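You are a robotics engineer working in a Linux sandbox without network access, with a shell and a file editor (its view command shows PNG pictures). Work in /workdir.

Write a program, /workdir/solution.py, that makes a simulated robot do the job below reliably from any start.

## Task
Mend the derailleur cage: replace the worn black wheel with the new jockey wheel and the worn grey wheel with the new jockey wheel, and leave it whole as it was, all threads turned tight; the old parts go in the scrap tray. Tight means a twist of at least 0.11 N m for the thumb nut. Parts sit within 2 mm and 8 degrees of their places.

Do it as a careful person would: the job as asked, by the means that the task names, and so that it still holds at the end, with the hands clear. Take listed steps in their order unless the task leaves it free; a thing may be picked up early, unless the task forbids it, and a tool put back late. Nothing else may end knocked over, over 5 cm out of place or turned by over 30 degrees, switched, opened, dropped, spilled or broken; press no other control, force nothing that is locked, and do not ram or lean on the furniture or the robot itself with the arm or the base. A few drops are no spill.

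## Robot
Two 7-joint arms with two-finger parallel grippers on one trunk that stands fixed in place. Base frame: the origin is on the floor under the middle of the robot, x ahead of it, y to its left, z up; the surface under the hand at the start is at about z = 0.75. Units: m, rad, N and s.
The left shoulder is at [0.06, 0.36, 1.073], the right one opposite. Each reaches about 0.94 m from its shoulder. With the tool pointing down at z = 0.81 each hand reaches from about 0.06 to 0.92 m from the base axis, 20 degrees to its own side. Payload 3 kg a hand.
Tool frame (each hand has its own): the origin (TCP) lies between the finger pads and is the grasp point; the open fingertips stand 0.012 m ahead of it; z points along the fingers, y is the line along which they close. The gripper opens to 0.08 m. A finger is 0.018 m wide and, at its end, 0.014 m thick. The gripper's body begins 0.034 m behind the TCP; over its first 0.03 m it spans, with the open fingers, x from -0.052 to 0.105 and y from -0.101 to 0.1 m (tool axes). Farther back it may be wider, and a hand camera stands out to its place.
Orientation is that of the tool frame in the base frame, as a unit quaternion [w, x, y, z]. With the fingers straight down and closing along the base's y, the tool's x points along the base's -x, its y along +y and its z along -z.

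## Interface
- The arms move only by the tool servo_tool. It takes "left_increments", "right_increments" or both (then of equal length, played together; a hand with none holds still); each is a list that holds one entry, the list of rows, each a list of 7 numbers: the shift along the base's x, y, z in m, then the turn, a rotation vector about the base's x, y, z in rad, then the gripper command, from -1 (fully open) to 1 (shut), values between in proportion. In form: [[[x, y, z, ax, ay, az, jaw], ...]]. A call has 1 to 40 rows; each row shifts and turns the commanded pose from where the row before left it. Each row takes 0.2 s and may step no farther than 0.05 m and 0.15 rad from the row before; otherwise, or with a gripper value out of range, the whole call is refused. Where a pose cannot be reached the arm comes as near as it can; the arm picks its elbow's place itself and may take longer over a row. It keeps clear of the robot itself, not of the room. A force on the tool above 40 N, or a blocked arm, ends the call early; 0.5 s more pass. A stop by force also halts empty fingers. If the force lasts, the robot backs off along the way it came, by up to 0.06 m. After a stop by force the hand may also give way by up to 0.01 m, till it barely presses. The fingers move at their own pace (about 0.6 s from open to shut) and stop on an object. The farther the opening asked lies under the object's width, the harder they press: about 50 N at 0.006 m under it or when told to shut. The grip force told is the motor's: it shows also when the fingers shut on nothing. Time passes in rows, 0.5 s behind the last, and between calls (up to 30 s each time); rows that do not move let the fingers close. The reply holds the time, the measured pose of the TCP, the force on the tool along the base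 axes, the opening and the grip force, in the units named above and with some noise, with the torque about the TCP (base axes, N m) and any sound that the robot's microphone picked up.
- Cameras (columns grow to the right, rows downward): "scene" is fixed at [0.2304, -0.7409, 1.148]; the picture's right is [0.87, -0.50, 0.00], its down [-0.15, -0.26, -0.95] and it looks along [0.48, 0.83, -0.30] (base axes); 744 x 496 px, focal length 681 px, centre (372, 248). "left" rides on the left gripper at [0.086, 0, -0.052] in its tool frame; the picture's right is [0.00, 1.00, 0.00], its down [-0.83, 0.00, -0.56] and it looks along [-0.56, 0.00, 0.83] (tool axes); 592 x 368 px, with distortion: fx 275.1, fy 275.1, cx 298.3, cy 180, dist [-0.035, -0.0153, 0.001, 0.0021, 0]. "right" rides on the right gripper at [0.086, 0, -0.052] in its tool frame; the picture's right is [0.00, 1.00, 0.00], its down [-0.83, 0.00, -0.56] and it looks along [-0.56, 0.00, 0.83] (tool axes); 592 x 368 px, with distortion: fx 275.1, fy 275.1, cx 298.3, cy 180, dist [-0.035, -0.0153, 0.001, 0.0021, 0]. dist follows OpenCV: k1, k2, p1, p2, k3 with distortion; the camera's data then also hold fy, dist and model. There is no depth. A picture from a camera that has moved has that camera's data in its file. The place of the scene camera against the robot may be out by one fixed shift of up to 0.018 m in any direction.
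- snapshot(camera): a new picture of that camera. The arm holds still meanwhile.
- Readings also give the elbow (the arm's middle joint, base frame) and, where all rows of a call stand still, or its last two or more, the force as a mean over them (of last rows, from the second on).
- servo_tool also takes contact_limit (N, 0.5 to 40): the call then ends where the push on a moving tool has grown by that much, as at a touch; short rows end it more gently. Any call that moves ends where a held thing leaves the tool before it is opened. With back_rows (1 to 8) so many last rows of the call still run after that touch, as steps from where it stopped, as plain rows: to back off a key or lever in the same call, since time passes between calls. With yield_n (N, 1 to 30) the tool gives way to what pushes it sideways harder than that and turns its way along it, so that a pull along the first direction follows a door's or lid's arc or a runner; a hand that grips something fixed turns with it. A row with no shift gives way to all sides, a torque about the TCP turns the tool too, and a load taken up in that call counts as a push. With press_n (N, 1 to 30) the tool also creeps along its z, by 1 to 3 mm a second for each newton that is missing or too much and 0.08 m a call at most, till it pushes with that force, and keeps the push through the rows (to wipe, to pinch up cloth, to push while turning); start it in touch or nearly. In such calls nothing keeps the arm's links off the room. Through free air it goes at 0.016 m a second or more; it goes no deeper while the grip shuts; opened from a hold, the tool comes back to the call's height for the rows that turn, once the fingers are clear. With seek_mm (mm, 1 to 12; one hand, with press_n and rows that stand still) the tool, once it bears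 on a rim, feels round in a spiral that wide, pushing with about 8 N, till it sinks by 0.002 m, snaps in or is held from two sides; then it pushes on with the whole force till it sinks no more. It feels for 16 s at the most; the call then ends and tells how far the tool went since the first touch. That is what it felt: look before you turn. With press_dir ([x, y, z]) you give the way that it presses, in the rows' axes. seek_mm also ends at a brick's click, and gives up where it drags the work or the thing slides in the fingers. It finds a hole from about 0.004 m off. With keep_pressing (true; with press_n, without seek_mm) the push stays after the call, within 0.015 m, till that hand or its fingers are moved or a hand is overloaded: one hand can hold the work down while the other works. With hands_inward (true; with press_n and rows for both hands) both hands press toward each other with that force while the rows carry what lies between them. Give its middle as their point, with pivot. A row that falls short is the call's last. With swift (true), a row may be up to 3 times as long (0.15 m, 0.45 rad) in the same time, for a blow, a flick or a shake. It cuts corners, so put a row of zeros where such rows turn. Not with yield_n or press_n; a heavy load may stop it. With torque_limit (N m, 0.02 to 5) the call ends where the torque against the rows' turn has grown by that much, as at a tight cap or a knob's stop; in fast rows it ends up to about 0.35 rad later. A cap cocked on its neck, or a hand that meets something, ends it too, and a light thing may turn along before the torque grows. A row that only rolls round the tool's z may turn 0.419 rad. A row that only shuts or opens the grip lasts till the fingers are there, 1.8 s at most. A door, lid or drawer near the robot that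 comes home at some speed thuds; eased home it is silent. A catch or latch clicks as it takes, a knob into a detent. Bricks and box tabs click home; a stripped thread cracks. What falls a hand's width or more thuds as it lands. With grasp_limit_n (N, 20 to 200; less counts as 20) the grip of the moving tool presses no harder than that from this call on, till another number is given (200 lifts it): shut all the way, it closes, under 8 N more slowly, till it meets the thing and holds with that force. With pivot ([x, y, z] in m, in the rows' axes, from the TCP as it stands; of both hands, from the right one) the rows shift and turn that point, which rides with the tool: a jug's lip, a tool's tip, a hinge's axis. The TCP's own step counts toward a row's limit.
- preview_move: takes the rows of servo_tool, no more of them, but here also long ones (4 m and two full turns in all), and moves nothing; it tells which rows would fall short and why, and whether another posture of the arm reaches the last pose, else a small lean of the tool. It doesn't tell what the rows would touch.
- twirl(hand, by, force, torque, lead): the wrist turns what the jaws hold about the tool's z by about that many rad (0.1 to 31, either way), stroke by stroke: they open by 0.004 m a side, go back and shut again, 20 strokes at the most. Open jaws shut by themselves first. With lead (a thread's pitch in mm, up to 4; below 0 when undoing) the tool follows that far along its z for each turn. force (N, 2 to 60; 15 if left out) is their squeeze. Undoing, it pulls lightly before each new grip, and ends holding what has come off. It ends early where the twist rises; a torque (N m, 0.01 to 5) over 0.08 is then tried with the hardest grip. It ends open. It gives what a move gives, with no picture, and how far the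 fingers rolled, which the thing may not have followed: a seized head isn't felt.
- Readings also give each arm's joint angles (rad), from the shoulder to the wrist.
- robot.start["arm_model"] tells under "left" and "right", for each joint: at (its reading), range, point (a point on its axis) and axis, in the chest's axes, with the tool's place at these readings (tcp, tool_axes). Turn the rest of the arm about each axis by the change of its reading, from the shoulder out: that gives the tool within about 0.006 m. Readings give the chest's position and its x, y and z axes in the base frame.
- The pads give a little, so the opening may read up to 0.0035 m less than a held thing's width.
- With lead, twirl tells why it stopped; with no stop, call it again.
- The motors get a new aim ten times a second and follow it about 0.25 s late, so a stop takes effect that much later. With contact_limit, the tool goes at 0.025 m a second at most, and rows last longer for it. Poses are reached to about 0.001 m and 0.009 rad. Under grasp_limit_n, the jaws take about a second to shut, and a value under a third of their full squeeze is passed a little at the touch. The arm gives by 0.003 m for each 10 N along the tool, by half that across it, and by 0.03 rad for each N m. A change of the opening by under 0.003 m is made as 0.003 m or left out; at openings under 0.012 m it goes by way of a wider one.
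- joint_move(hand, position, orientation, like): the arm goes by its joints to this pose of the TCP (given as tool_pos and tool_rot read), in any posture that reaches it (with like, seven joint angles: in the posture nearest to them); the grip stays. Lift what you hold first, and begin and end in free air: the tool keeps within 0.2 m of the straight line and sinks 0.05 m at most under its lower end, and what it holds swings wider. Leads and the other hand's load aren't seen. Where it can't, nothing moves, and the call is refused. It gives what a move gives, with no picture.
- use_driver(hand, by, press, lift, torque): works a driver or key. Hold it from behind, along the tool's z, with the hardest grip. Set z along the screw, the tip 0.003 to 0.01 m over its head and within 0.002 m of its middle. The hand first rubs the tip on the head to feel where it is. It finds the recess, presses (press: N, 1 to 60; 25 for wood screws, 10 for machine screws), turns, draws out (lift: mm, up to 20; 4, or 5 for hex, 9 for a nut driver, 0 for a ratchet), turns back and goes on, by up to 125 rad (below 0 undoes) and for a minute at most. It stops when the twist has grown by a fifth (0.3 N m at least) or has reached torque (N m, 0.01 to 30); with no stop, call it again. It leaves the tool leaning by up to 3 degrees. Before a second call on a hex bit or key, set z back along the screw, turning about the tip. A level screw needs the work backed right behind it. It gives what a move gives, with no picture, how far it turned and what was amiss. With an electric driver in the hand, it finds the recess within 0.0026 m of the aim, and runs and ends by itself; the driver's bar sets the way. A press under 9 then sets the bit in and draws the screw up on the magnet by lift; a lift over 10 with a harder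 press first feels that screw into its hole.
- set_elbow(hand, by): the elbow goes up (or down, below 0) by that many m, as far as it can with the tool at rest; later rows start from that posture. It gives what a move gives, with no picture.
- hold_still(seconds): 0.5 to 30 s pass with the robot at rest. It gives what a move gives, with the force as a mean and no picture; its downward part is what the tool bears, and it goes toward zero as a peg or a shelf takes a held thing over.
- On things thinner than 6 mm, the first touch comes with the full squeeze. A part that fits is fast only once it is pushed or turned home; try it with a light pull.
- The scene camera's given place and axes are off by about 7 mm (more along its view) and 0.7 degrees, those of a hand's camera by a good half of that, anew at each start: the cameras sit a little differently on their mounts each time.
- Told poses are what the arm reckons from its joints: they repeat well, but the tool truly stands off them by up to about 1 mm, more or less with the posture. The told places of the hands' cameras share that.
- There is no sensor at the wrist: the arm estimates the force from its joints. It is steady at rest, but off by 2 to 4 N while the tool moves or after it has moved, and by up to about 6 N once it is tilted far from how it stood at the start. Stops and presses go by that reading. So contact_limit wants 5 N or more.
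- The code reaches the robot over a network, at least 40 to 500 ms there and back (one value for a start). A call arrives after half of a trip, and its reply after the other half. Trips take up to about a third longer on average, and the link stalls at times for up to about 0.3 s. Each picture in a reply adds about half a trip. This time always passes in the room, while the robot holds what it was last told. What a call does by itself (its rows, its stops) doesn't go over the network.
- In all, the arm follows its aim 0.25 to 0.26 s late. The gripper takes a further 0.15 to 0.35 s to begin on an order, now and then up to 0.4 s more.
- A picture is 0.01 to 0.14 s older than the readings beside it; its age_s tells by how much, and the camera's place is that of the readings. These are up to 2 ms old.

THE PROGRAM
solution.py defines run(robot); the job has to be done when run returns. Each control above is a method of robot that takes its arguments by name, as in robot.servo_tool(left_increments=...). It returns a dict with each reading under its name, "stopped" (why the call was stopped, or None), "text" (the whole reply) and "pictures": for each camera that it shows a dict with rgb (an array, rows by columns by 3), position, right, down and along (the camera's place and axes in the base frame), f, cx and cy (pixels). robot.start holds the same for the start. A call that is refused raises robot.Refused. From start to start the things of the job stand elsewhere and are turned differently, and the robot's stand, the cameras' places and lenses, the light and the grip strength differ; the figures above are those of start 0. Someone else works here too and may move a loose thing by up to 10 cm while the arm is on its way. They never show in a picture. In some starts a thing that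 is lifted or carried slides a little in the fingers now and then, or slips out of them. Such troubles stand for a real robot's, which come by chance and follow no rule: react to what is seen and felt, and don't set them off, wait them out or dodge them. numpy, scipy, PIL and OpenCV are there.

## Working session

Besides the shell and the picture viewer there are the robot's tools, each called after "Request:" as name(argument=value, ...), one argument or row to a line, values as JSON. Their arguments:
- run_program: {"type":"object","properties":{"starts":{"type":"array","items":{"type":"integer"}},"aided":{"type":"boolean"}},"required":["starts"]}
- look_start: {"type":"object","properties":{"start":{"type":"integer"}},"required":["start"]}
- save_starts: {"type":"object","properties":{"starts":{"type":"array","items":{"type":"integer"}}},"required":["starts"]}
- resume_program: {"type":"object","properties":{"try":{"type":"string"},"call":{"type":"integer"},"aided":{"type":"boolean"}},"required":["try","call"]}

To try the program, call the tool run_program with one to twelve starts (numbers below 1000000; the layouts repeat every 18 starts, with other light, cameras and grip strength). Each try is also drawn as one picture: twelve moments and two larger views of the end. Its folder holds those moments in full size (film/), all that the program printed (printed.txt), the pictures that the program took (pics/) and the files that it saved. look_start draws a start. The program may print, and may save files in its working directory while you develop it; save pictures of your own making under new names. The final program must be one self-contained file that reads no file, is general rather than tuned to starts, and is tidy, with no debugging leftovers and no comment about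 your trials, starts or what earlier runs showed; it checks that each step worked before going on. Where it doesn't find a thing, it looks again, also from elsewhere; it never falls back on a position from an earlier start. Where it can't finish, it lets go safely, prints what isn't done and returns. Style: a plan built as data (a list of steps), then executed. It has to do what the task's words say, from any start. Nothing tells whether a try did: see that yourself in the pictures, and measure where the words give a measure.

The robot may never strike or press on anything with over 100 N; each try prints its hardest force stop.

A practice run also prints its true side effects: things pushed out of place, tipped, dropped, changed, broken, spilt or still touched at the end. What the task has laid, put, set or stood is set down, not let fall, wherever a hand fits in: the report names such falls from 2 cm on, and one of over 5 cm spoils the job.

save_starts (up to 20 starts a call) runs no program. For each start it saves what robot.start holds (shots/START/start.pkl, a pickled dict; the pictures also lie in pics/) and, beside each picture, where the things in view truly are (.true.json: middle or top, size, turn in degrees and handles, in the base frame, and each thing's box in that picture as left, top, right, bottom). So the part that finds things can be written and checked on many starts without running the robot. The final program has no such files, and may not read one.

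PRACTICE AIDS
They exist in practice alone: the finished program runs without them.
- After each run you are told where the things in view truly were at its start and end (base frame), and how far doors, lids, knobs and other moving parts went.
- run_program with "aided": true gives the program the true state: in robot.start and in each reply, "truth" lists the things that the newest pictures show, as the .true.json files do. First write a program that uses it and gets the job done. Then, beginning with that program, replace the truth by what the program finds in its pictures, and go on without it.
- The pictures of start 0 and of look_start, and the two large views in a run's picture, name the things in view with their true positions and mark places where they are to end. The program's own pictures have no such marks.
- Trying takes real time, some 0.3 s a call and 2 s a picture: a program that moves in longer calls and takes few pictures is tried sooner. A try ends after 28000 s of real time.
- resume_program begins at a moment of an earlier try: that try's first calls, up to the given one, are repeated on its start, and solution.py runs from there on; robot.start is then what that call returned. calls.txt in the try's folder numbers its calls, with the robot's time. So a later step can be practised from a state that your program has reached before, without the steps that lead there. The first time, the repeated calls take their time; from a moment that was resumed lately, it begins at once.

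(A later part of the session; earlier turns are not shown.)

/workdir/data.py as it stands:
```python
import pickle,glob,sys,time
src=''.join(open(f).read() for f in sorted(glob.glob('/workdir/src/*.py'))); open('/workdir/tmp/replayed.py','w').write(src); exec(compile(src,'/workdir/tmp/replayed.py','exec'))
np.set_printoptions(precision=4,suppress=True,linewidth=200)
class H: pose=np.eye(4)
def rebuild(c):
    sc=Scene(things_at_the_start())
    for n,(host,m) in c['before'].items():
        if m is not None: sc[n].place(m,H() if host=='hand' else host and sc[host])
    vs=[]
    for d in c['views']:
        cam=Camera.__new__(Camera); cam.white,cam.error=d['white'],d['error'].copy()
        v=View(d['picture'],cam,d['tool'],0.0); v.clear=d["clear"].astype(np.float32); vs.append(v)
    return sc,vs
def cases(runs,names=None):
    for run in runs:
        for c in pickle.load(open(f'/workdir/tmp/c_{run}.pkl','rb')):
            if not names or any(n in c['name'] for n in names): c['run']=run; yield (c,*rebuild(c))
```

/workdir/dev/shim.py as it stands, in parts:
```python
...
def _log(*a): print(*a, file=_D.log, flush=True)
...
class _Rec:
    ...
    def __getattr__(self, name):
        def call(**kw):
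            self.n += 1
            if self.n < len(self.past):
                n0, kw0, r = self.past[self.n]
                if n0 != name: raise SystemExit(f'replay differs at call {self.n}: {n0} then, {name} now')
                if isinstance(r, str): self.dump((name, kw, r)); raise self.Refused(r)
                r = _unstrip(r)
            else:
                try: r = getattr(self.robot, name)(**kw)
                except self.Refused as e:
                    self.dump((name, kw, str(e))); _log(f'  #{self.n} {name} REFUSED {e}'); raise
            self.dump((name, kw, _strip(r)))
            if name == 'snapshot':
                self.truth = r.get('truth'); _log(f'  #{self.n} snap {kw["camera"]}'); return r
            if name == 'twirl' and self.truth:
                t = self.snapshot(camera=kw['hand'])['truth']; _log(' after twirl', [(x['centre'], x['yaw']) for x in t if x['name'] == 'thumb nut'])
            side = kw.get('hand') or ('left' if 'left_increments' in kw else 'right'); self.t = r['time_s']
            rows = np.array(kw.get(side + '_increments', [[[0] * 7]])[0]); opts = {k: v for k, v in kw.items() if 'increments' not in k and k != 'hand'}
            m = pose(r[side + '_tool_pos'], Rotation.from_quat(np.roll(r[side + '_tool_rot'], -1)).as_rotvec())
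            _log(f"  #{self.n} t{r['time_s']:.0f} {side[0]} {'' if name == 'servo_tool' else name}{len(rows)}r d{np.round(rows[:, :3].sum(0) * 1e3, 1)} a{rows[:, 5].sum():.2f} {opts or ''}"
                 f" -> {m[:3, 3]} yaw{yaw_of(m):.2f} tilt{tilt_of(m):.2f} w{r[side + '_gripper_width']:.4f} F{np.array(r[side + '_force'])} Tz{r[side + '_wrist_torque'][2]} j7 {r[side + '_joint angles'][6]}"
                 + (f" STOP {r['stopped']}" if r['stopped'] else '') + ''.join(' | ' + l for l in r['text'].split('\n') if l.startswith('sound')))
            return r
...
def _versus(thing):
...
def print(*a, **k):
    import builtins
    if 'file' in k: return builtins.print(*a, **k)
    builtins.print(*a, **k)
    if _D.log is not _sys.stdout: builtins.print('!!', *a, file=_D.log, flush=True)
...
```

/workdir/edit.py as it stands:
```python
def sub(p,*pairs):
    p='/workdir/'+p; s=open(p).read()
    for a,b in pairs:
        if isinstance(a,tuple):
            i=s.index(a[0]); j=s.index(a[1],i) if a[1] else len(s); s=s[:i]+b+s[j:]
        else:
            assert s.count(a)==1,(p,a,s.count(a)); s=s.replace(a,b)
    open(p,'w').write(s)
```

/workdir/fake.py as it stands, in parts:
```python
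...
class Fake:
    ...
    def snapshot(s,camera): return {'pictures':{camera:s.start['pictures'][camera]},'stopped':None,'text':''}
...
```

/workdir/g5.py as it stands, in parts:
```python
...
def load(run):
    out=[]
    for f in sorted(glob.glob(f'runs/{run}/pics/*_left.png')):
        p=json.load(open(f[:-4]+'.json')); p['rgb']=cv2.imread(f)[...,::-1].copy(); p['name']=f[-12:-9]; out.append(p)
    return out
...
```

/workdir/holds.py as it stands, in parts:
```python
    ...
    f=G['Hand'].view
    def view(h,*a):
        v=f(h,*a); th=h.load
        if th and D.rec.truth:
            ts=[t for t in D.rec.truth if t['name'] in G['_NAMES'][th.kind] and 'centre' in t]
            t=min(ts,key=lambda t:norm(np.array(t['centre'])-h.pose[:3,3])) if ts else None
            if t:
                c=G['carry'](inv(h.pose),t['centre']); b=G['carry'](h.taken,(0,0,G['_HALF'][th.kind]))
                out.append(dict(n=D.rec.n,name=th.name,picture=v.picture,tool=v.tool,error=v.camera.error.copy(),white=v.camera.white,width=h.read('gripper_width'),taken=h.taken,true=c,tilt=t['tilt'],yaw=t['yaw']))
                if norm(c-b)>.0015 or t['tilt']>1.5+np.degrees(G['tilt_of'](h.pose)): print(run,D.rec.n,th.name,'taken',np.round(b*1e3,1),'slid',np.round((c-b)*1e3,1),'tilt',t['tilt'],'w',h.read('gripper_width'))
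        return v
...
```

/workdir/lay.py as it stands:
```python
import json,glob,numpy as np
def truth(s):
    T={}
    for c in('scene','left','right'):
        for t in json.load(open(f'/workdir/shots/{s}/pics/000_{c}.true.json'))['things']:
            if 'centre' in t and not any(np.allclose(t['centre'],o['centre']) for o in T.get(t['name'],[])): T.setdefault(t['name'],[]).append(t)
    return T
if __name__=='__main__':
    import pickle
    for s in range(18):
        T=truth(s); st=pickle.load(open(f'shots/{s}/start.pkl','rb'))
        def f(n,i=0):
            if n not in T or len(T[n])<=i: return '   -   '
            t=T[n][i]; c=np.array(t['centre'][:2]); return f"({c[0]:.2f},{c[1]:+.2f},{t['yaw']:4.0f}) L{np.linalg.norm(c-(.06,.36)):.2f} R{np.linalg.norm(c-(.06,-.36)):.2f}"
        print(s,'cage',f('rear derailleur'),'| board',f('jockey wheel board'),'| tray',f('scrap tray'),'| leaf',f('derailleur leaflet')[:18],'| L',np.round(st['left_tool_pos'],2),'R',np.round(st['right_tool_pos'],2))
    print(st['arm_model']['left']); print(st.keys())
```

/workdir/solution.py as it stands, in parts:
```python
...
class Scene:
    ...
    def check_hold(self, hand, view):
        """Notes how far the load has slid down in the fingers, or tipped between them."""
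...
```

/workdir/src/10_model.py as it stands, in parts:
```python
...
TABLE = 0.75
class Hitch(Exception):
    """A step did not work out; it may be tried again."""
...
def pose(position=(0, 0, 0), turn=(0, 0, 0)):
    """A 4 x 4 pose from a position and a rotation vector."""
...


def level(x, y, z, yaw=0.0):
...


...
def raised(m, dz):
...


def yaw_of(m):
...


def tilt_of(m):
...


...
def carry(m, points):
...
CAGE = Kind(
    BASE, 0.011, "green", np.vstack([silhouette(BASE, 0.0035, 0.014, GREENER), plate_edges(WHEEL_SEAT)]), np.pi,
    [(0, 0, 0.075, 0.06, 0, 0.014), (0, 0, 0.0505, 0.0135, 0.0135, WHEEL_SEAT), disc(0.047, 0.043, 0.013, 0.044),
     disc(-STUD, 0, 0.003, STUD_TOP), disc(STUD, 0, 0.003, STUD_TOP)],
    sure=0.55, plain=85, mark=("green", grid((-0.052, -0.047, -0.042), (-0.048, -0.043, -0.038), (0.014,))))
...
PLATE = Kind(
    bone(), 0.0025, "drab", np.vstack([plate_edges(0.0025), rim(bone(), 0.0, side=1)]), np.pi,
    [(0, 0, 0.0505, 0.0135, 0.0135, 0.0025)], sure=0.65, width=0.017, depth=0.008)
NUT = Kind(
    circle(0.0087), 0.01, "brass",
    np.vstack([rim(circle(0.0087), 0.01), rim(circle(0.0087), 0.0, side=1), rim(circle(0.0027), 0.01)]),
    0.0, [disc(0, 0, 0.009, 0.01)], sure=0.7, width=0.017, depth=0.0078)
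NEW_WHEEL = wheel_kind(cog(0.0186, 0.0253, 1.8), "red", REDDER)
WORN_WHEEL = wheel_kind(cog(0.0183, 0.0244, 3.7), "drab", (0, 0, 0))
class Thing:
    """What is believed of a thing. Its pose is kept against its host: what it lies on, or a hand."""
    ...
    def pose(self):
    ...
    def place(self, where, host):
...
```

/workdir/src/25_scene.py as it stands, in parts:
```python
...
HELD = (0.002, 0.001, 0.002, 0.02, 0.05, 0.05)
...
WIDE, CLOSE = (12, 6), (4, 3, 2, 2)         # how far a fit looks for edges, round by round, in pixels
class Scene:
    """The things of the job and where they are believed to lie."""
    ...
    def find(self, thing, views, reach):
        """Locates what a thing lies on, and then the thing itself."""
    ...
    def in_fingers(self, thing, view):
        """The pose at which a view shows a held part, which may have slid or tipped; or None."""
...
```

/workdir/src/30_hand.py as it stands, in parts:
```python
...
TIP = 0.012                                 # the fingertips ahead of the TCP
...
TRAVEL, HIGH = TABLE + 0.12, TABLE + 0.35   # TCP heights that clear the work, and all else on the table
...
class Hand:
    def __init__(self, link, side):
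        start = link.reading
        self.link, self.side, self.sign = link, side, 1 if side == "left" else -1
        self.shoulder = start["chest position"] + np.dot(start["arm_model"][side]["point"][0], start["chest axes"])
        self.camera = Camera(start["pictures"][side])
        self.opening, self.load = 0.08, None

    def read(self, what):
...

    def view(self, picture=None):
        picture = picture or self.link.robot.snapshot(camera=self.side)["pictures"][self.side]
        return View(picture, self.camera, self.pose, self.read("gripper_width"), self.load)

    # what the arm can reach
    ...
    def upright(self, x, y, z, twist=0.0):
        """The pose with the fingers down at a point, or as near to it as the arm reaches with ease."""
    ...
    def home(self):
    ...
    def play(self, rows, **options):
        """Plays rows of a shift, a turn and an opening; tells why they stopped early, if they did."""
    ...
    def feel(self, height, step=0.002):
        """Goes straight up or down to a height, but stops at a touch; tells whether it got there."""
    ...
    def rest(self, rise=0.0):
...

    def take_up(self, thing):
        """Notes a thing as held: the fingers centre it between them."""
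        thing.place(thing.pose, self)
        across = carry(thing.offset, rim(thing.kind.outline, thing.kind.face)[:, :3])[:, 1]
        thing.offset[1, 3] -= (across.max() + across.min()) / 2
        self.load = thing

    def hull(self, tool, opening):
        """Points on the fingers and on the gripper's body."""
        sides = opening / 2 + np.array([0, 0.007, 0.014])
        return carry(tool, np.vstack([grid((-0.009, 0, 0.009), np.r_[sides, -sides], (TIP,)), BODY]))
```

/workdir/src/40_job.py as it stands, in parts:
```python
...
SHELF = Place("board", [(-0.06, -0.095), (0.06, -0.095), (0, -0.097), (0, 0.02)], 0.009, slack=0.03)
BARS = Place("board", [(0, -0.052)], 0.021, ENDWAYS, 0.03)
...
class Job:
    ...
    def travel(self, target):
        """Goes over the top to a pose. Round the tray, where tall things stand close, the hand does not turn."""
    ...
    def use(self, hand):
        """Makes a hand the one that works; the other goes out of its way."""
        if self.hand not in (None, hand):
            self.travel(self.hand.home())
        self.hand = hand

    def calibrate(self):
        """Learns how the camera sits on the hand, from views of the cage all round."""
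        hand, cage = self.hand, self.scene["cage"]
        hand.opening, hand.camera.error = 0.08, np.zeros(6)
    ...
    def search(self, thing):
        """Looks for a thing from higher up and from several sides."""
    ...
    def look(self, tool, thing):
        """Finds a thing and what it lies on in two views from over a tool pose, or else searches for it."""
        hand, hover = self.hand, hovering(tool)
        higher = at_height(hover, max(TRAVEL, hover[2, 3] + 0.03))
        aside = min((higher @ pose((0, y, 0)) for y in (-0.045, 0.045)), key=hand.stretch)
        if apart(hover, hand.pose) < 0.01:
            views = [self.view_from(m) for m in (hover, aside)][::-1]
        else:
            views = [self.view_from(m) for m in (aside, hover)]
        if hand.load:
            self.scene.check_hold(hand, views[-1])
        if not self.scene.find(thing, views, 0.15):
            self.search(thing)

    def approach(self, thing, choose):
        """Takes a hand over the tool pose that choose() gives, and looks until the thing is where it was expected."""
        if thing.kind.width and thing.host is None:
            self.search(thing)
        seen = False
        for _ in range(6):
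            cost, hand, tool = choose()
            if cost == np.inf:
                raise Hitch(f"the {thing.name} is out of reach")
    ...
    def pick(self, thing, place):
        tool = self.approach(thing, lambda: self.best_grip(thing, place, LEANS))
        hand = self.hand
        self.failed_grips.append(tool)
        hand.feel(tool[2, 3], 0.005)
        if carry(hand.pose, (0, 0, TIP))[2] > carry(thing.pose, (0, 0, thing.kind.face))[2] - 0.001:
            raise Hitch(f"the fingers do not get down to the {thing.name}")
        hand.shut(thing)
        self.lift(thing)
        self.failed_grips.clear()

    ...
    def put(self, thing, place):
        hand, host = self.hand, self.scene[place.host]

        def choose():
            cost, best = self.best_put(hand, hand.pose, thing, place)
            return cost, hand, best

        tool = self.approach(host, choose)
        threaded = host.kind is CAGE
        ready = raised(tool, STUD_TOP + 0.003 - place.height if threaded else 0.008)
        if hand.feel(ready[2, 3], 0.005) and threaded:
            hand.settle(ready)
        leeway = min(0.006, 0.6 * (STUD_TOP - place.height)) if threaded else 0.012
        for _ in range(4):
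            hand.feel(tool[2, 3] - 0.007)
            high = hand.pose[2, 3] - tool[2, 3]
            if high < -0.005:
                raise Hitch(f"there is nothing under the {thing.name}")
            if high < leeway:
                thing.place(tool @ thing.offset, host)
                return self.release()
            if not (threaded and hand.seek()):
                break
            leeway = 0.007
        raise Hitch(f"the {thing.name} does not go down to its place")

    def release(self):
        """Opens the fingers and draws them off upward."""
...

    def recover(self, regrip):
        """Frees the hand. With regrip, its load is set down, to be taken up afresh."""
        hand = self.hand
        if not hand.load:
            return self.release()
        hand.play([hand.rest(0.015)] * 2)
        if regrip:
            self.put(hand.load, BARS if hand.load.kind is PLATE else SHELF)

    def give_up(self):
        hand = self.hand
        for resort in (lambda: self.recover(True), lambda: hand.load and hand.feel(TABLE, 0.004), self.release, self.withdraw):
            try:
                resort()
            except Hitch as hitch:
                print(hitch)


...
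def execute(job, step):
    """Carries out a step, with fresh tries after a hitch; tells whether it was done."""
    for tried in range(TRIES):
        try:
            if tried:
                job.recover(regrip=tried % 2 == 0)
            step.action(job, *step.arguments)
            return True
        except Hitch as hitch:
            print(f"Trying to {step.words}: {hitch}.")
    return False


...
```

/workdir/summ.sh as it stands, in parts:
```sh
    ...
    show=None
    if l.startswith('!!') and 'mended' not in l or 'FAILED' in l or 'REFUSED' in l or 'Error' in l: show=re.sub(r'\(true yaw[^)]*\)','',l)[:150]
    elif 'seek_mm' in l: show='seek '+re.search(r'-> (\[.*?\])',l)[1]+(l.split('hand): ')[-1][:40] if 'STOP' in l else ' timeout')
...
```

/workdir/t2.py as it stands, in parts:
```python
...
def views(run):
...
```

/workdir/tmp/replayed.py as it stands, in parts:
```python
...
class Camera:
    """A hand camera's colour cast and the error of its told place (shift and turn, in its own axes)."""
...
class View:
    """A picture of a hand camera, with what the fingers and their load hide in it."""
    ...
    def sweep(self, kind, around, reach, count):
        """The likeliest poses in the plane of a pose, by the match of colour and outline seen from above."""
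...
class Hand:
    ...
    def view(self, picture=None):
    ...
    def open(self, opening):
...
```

```bash
cd /workdir && grep -n "in_fingers\|check_hold\|past_fingers\|HELD" src/*.py dev/shim.py fake.py && sed -n '/def wheel_kind/,/^BASE/p' src/10_model.py && tail -16 src/25_scene.py
```

```text
src/25_scene.py:6:HELD = (0.002, 0.001, 0.002, 0.02, 0.05, 0.05)
src/25_scene.py:133:    def in_fingers(self, thing, view):
src/25_scene.py:140:        best = max((self.measure(thing, [view], guess, HELD, (CLOSE,)) for guess in guesses),
src/40_job.py:162:            self.scene.check_hold(hand, views[-1])
dev/shim.py:77:_wrap(Scene, 'check_hold', lambda s, r, t, h, v: _log(f" hold {h.load.name}: off{h.load.offset[:3, 3] * 1e3} {_versus(h.load)} {t:.1f}s"))
fake.py:37:Scene.discover=disc_; Scene.locate=lambda *a:True; Scene.orient=Scene.check_hold=lambda *a:None
def wheel_kind(teeth, colour, tint):
    edges = np.vstack([silhouette(teeth, 0.0037, 0.0059, tint), rim(circle(0.0103), 0.0094, np.negative(tint)),
                       rim(circle(0.0043), 0.0094)])
    return Kind(teeth, 0.005, colour, edges, 2 * np.pi / TEETH, [disc(0, 0, 0.0243, 0.0094)],
                sure=0.63, width=0.048, depth=0.008)


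BASE, SLAB, RIM = rectangle(0.15, 0.12, 0.001), rectangle(0.1995, 0.2495, 0.001), rectangle(0.1497, 0.1093, 0.009)
        colour, points = thing.kind.mark
        ends = [thing.pose, thing.pose @ level(0, 0, 0, np.pi)]
        thing.place(max(ends, key=lambda m: sum(view.share(colour, carry(m, points)) for view in views)), None)

    def in_fingers(self, thing, view):
        """The pose at which a view shows a held part, which may have slid or tipped; or None."""
        believed = thing.pose
        pivot = level(*carry(believed, (0, 0, thing.kind.face)), yaw_of(view.tool))
        planes = [raised(pivot @ pose(turn=(0, tip, 0)) @ inv(pivot) @ believed, rise)
                  for tip in np.linspace(-0.45, 0.45, 7) for rise in (0, -0.003, -0.006)]
        guesses = planes + [guess for plane in planes for guess in view.sweep(thing.kind, plane, 0.014, 1)]
        best = max((self.measure(thing, [view], guess, HELD, (CLOSE,)) for guess in guesses),
                   key=lambda found: found.agreement - 0.3 * tilt_of(inv(believed) @ found.pose))
        return best.pose
```

```bash
cd /workdir && python - <<'E'
from edit import sub
sub('src/25_scene.py',
(("    def in_fingers(",None),'''    def check_hold(self, thing, view):
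        """Notes how a held part lies in the fingers; tells whether it has kept its place there."""
        believed, kind = thing.pose, thing.kind
        pivot = level(*carry(believed, (0, 0, kind.face)), yaw_of(view.tool))
        planes = [raised(pivot @ pose(turn=(0, tip, 0)) @ inv(pivot) @ believed, rise)
                  for tip in np.linspace(-0.45, 0.45, 7) for rise in (0, -0.003, -0.006)]
        guesses = planes + [guess for plane in planes for guess in view.sweep(kind, plane, 0.014, 1)]
        moved = max((self.measure(thing, [view], guess, SLID, (CLOSE,)) for guess in guesses),
                    key=lambda found: found.agreement - 0.3 * tilt_of(inv(believed) @ found.pose))
        kept = max((self.measure(thing, [view], believed @ level(0, 0, rise, yaw), HELD, (CLOSE,))
                    for rise in (-0.001, 0.001) for yaw in (-0.06, 0, 0.06)), key=lambda found: found.agreement)
        steady = (kept.agreement > max(0.3, moved.agreement - 0.15) and abs((kept.pose - believed)[2, 3]) < 0.0022
                  and tilt_of(inv(believed) @ kept.pose) < 0.08)
        if steady:
            thing.place(pose((*(kept.pose - believed)[:2, 3], 0)) @ believed, thing.host)
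        elif moved.agreement > 0.35:
            thing.place(moved.pose, thing.host)
        return steady


'''),
("HELD = (0.002, 0.001, 0.002, 0.02, 0.05, 0.05)","HELD = (0, 0.001, 0.002, 0.02, 0.05, 0.05)\nSLID = (0.002, 0.001, 0.002, 0.02, 0.05, 0.05)"))
E
cat > t14.py <<'E'
from data import *
KI={'nut':NUT,'plate':PLATE,'new wheel':NEW_WHEEL,'worn':WORN_WHEEL}; HALF={NUT:.005,PLATE:.00125,NEW_WHEEL:.0047,WORN_WHEEL:.0047}
ag=[]; ms=Scene.measure
def measure(*a): r=ms(*a); ag.append((a[4],r)); return r
Scene.measure=measure
R={}
for run in sys.argv[1:]:
  for d in pickle.load(open(f'tmp/h_{run}.pkl','rb')):
    K=[k for n,k in KI.items() if n in d['name']][0]; h=H(); h.pose=d['tool']; d['taken'][1,3]=0; th=h.load=Thing(d['name'],K,h,d['taken'].copy())
    cam=Camera.__new__(Camera); cam.white,cam.error=d['white'],d['error']; v=View(d['picture'],cam,d['tool'],d['width']); ag.clear(); t=time.time(); B=th.pose
    ok=Scene([th]).check_hold(th,v); b=carry(d['taken'],(0,0,HALF[K])); a=carry(th.offset,(0,0,HALF[K]))
    kept=max((r for s,r in ag if s is HELD),key=lambda r:r.agreement); mv=max(r.agreement for s,r in ag if s is SLID); dz=(kept.pose-B)[2,3]*1e3; tl=57*tilt_of(inv(B)@kept.pose)
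    if norm(d['true']-b)<.0025: R.setdefault([n for n in KI if n in d['name']][0],[]).append([dz,tl,kept.agreement,mv-kept.agreement,(a-b)[1]*1e3])
    if not ok or norm(d['true']-b)>.0025: print(run,d['n'],d['name'],ok,'slid',np.round((d['true']-b)*1e3,1),d['tilt'],'lean',round(tilt_of(h.pose),2),'est',np.round((a-b)*1e3,1),f'kept dz{dz:.1f} tilt{tl:.0f} {kept.agreement:.2f} moved {mv:.2f}')
for n,r in R.items(): r=np.array(r); print(n,len(r),'mean',r.mean(0).round(2),'sd',r.std(0).round(2),'min',r.min(0).round(2),'max',r.max(0).round(2))
E
python t14.py 008_start0 008_start9 009_start1 009_start2 009_start5 009_start7 009_start11 009_start13 009_start15 009_start16
```

```text
008_start0 89 second nut False slid [-0.2  0.2  2.8] 0 lean 0.0 est [0.6 0.  1.9] kept dz-2.3 tilt1 0.93 moved 0.95
008_start0 91 second nut False slid [-0.3  0.2  1.8] 0 lean 0.0 est [0.3 0.  2.2] kept dz-2.5 tilt1 0.88 moved 0.93
008_start0 229 plate False slid [0.4 0.  3.8] 0 lean 0.0 est [0.  0.1 3.8] kept dz-1.4 tilt1 0.46 moved 0.90
008_start0 243 plate False slid [ 1.1 -0.2  3. ] 1 lean 0.01 est [-0.2 -0.1  2.9] kept dz-2.7 tilt0 0.92 moved 0.92
008_start0 245 plate False slid [ 0.9 -0.2  3.5] 1 lean 0.01 est [-0.3 -0.2  3.2] kept dz-2.8 tilt0 0.88 moved 0.92
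008_start0 262 plate False slid [0.3 0.  2.4] 1 lean 0.01 est [-0.   0.1  2.2] kept dz-2.2 tilt0 0.93 moved 0.93
008_start0 264 plate False slid [ 0.2 -0.8  2. ] 0 lean 0.0 est [ 0.1 -0.2  2.2] kept dz-2.3 tilt0 0.94 moved 0.94
009_start13 140 worn black wheel False slid [-9.2 -0.5  0.9] 2 lean 0.0 est [-9.3 -0.1  1.9] kept dz1.2 tilt2 0.44 moved 0.81
009_start13 142 worn black wheel False slid [-9.3 -0.3  1. ] 2 lean 0.0 est [-9.4  0.2  1.6] kept dz1.4 tilt2 0.49 moved 0.83
009_start13 206 worn black wheel False slid [-6.2  0.   0.2] 5 lean 0.01 est [-5.4  0.2  0.3] kept dz1.9 tilt1 0.45 moved 0.77
009_start13 208 worn black wheel False slid [-5.7 -0.2 -0.1] 5 lean 0.01 est [-5.8  0.6  0.5] kept dz1.3 tilt1 0.42 moved 0.81
009_start16 174 first new wheel False slid [9.6 0.1 0.3] 0 lean 0.0 est [10.2  0.5  0.6] kept dz-1.4 tilt2 0.29 moved 0.64
009_start16 176 first new wheel False slid [10.7 -0.9  0.5] 0 lean 0.01 est [11.1  0.1 -0.1] kept dz-1.7 tilt2 0.23 moved 0.70
nut 73 mean [ 0.03  0.75  0.93 -0.    0.02] sd [0.58 0.4  0.08 0.02 0.17] min [-2.46  0.06  0.76 -0.07 -0.38] max [1.29 1.64 1.   0.05 0.37]
plate 39 mean [ 0.09  0.36  0.89 -0.01 -0.01] sd [0.69 0.22 0.05 0.05 0.23] min [-2.26  0.03  0.77 -0.31 -0.42] max [1.26 0.87 0.99 0.07 0.49]
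worn 44 mean [0.12 0.39 0.79 0.   0.09] sd [0.33 0.26 0.06 0.01 0.39] min [-0.83  0.05  0.6  -0.02 -0.76] max [1.17 0.95 0.88 0.03 0.65]
new wheel 32 mean [0.26 0.69 0.73 0.   0.05] sd [0.57 0.71 0.12 0.02 0.48] min [-0.92  0.07  0.4  -0.03 -0.74] max [1.88 3.2  0.85 0.06 0.97]
```

```bash
cd /workdir && python - <<'E'
from edit import sub
sub('src/30_hand.py',
("""        self.camera = Camera(start["pictures"][side])
""","""        self.camera = Camera(start["pictures"][side])
        self.plain_posture = self.read("joint angles")
"""),
("""    def view(self, picture=None):
        picture = picture or self.link.robot.snapshot(camera=self.side)["pictures"][self.side]
        return View(picture, self.camera, self.pose, self.read("gripper_width"), self.load)
""","""    def view(self, picture=None, of_load=False):
        picture = picture or self.link.robot.snapshot(camera=self.side)["pictures"][self.side]
        return View(picture, self.camera, self.pose, self.read("gripper_width"), None if of_load else self.load)
"""),
("""    # moves
""","""    def wound_up(self):
        \"\"\"Tells whether the shoulder has twisted so far that its joints may run into their ends.\"\"\"
        first, _, third, *_ = self.read("joint angles")
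        return max(abs(first), abs(third)) > 1.25

    # moves

    def unwind(self):
        \"\"\"Brings the arm back to its plain posture, with the tool in free air.\"\"\"
        self.link.call("set_elbow", hand=self.side, by=0.3)
        if self.wound_up():
            self.link.call("joint_move", hand=self.side, position=list(self.read("tool_pos")),
                           orientation=list(self.read("tool_rot")), like=list(self.plain_posture))
"""),
(("    def take_up(","    def hull("),'''    def take_up(self, thing):
        """Notes a thing as held: the fingers centre it between them."""
        thing.place(thing.pose, self)
        thing.offset[1, 3] -= carry(thing.offset, (0, 0, thing.kind.face))[1]
        self.load = thing

'''))
sub('src/40_job.py',
("""            self.travel(self.hand.home())
        self.hand = hand
""","""            self.travel(self.hand.home())
        self.hand = hand
        if hand.wound_up() and not hand.load:
            self.travel(hand.upright(hand.shoulder[0] + 0.55, hand.shoulder[1], HIGH + 0.05))
            hand.unwind()
"""),
("""        if hand.load:
            self.scene.check_hold(hand, views[-1])
        if not self.scene.find(thing, views, 0.15):
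            self.search(thing)
""","""        if not self.scene.find(thing, views, 0.15):
            self.search(thing)
        if hand.load:
            self.check_hold(strict=thing.kind is CAGE)

    def check_hold(self, strict):
        \"\"\"Looks at the load. A part that is to go on a stud must not have slid.\"\"\"
        load = self.hand.load
        if not self.scene.check_hold(load, self.hand.view(of_load=True)) and strict:
            raise Hitch(f"the {load.name} has slid in the fingers")
"""),
("""        hand.feel(tool[2, 3], 0.005)
        if carry(""","""        hand.feel(tool[2, 3], 0.005)
        if carry("""),
("""            if high < leeway:
                thing.place(tool @ thing.offset, host)
                return self.release()
""","""            if high < leeway:
                if threaded:
                    self.check_hold(strict=True)
                elif carry(hand.pose, (0, 0, TIP))[2] < thing.pose[2, 3] + 0.001:
                    hand.play([hand.rest(0.002), hand.rest()])
                thing.place(tool @ thing.offset, host)
                return self.release()
"""),
(("    def recover(","    def give_up("),'''    def recover(self):
        """Frees the hand. Its load is set down, to be taken up afresh."""
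        hand = self.hand
        if not hand.load:
            return self.release()
        hand.feel(hand.pose[2, 3] + 0.03, 0.004)
        self.put(hand.load, BARS if hand.load.kind is PLATE else SHELF)

'''),
("""        for resort in (lambda: self.recover(True), lambda: hand.load and hand.feel(TABLE, 0.004), self.release, self.withdraw):""",
"""        for resort in (self.recover, lambda: hand.load and hand.feel(TABLE, 0.004), self.release, self.withdraw):"""),
("job.recover(regrip=tried % 2 == 0)","job.recover()"),
)
sub('dev/shim.py',
("""lambda s, r, t, h, v: _log(f" hold {h.load.name}: off{h.load.offset[:3, 3] * 1e3} {_versus(h.load)} {t:.1f}s"))""",
"""lambda s, r, t, th, v: _log(f" hold {th.name}: {'steady' if r else 'SLID'} off{np.round(th.offset[:3, 3] * 1e3, 1)} {_versus(th)} {t:.1f}s"))"""),
("""Tz{r[side + '_wrist_torque'][2]} j7 {r[side + '_joint angles'][6]}\"""","""Tz{r[side + '_wrist_torque'][2]} j{np.round(r[side + '_joint angles'], 1)[[0, 2, 6]]}\""""))
E
sed -i "s/Scene.orient=Scene.check_hold=lambda \*a:None/Scene.orient=lambda *a:None; Scene.check_hold=lambda *a:True/" fake.py
sed -i "s/or 'FAILED' in l or/or 'FAILED' in l or 'SLID' in l or 'set_elbow' in l or 'joint_move' in l or/" summ.sh
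sed -i "s/def view(h,\*a):/def view(h,*a,**k):/; s/v=f(h,\*a);/v=f(h,*a,**k);/" holds.py
./build.sh dev; python fake.py 0 13 3 17
```

```text
1275 solution.py
The cage is mended and the worn wheels are in the scrap tray.
0 t 725 calls 358 leaflet 0.012 (67, 'left') hands 0.082
The cage is mended and the worn wheels are in the scrap tray.
13 t 724 calls 358 leaflet 0.061 (142, 'left') hands 0.082
The cage is mended and the worn wheels are in the scrap tray.
3 t 713 calls 358 leaflet 0.076 (189, 'left') hands 0.082
The cage is mended and the worn wheels are in the scrap tray.
17 t 720 calls 358 leaflet 0.055 (190, 'left') hands 0.078
```

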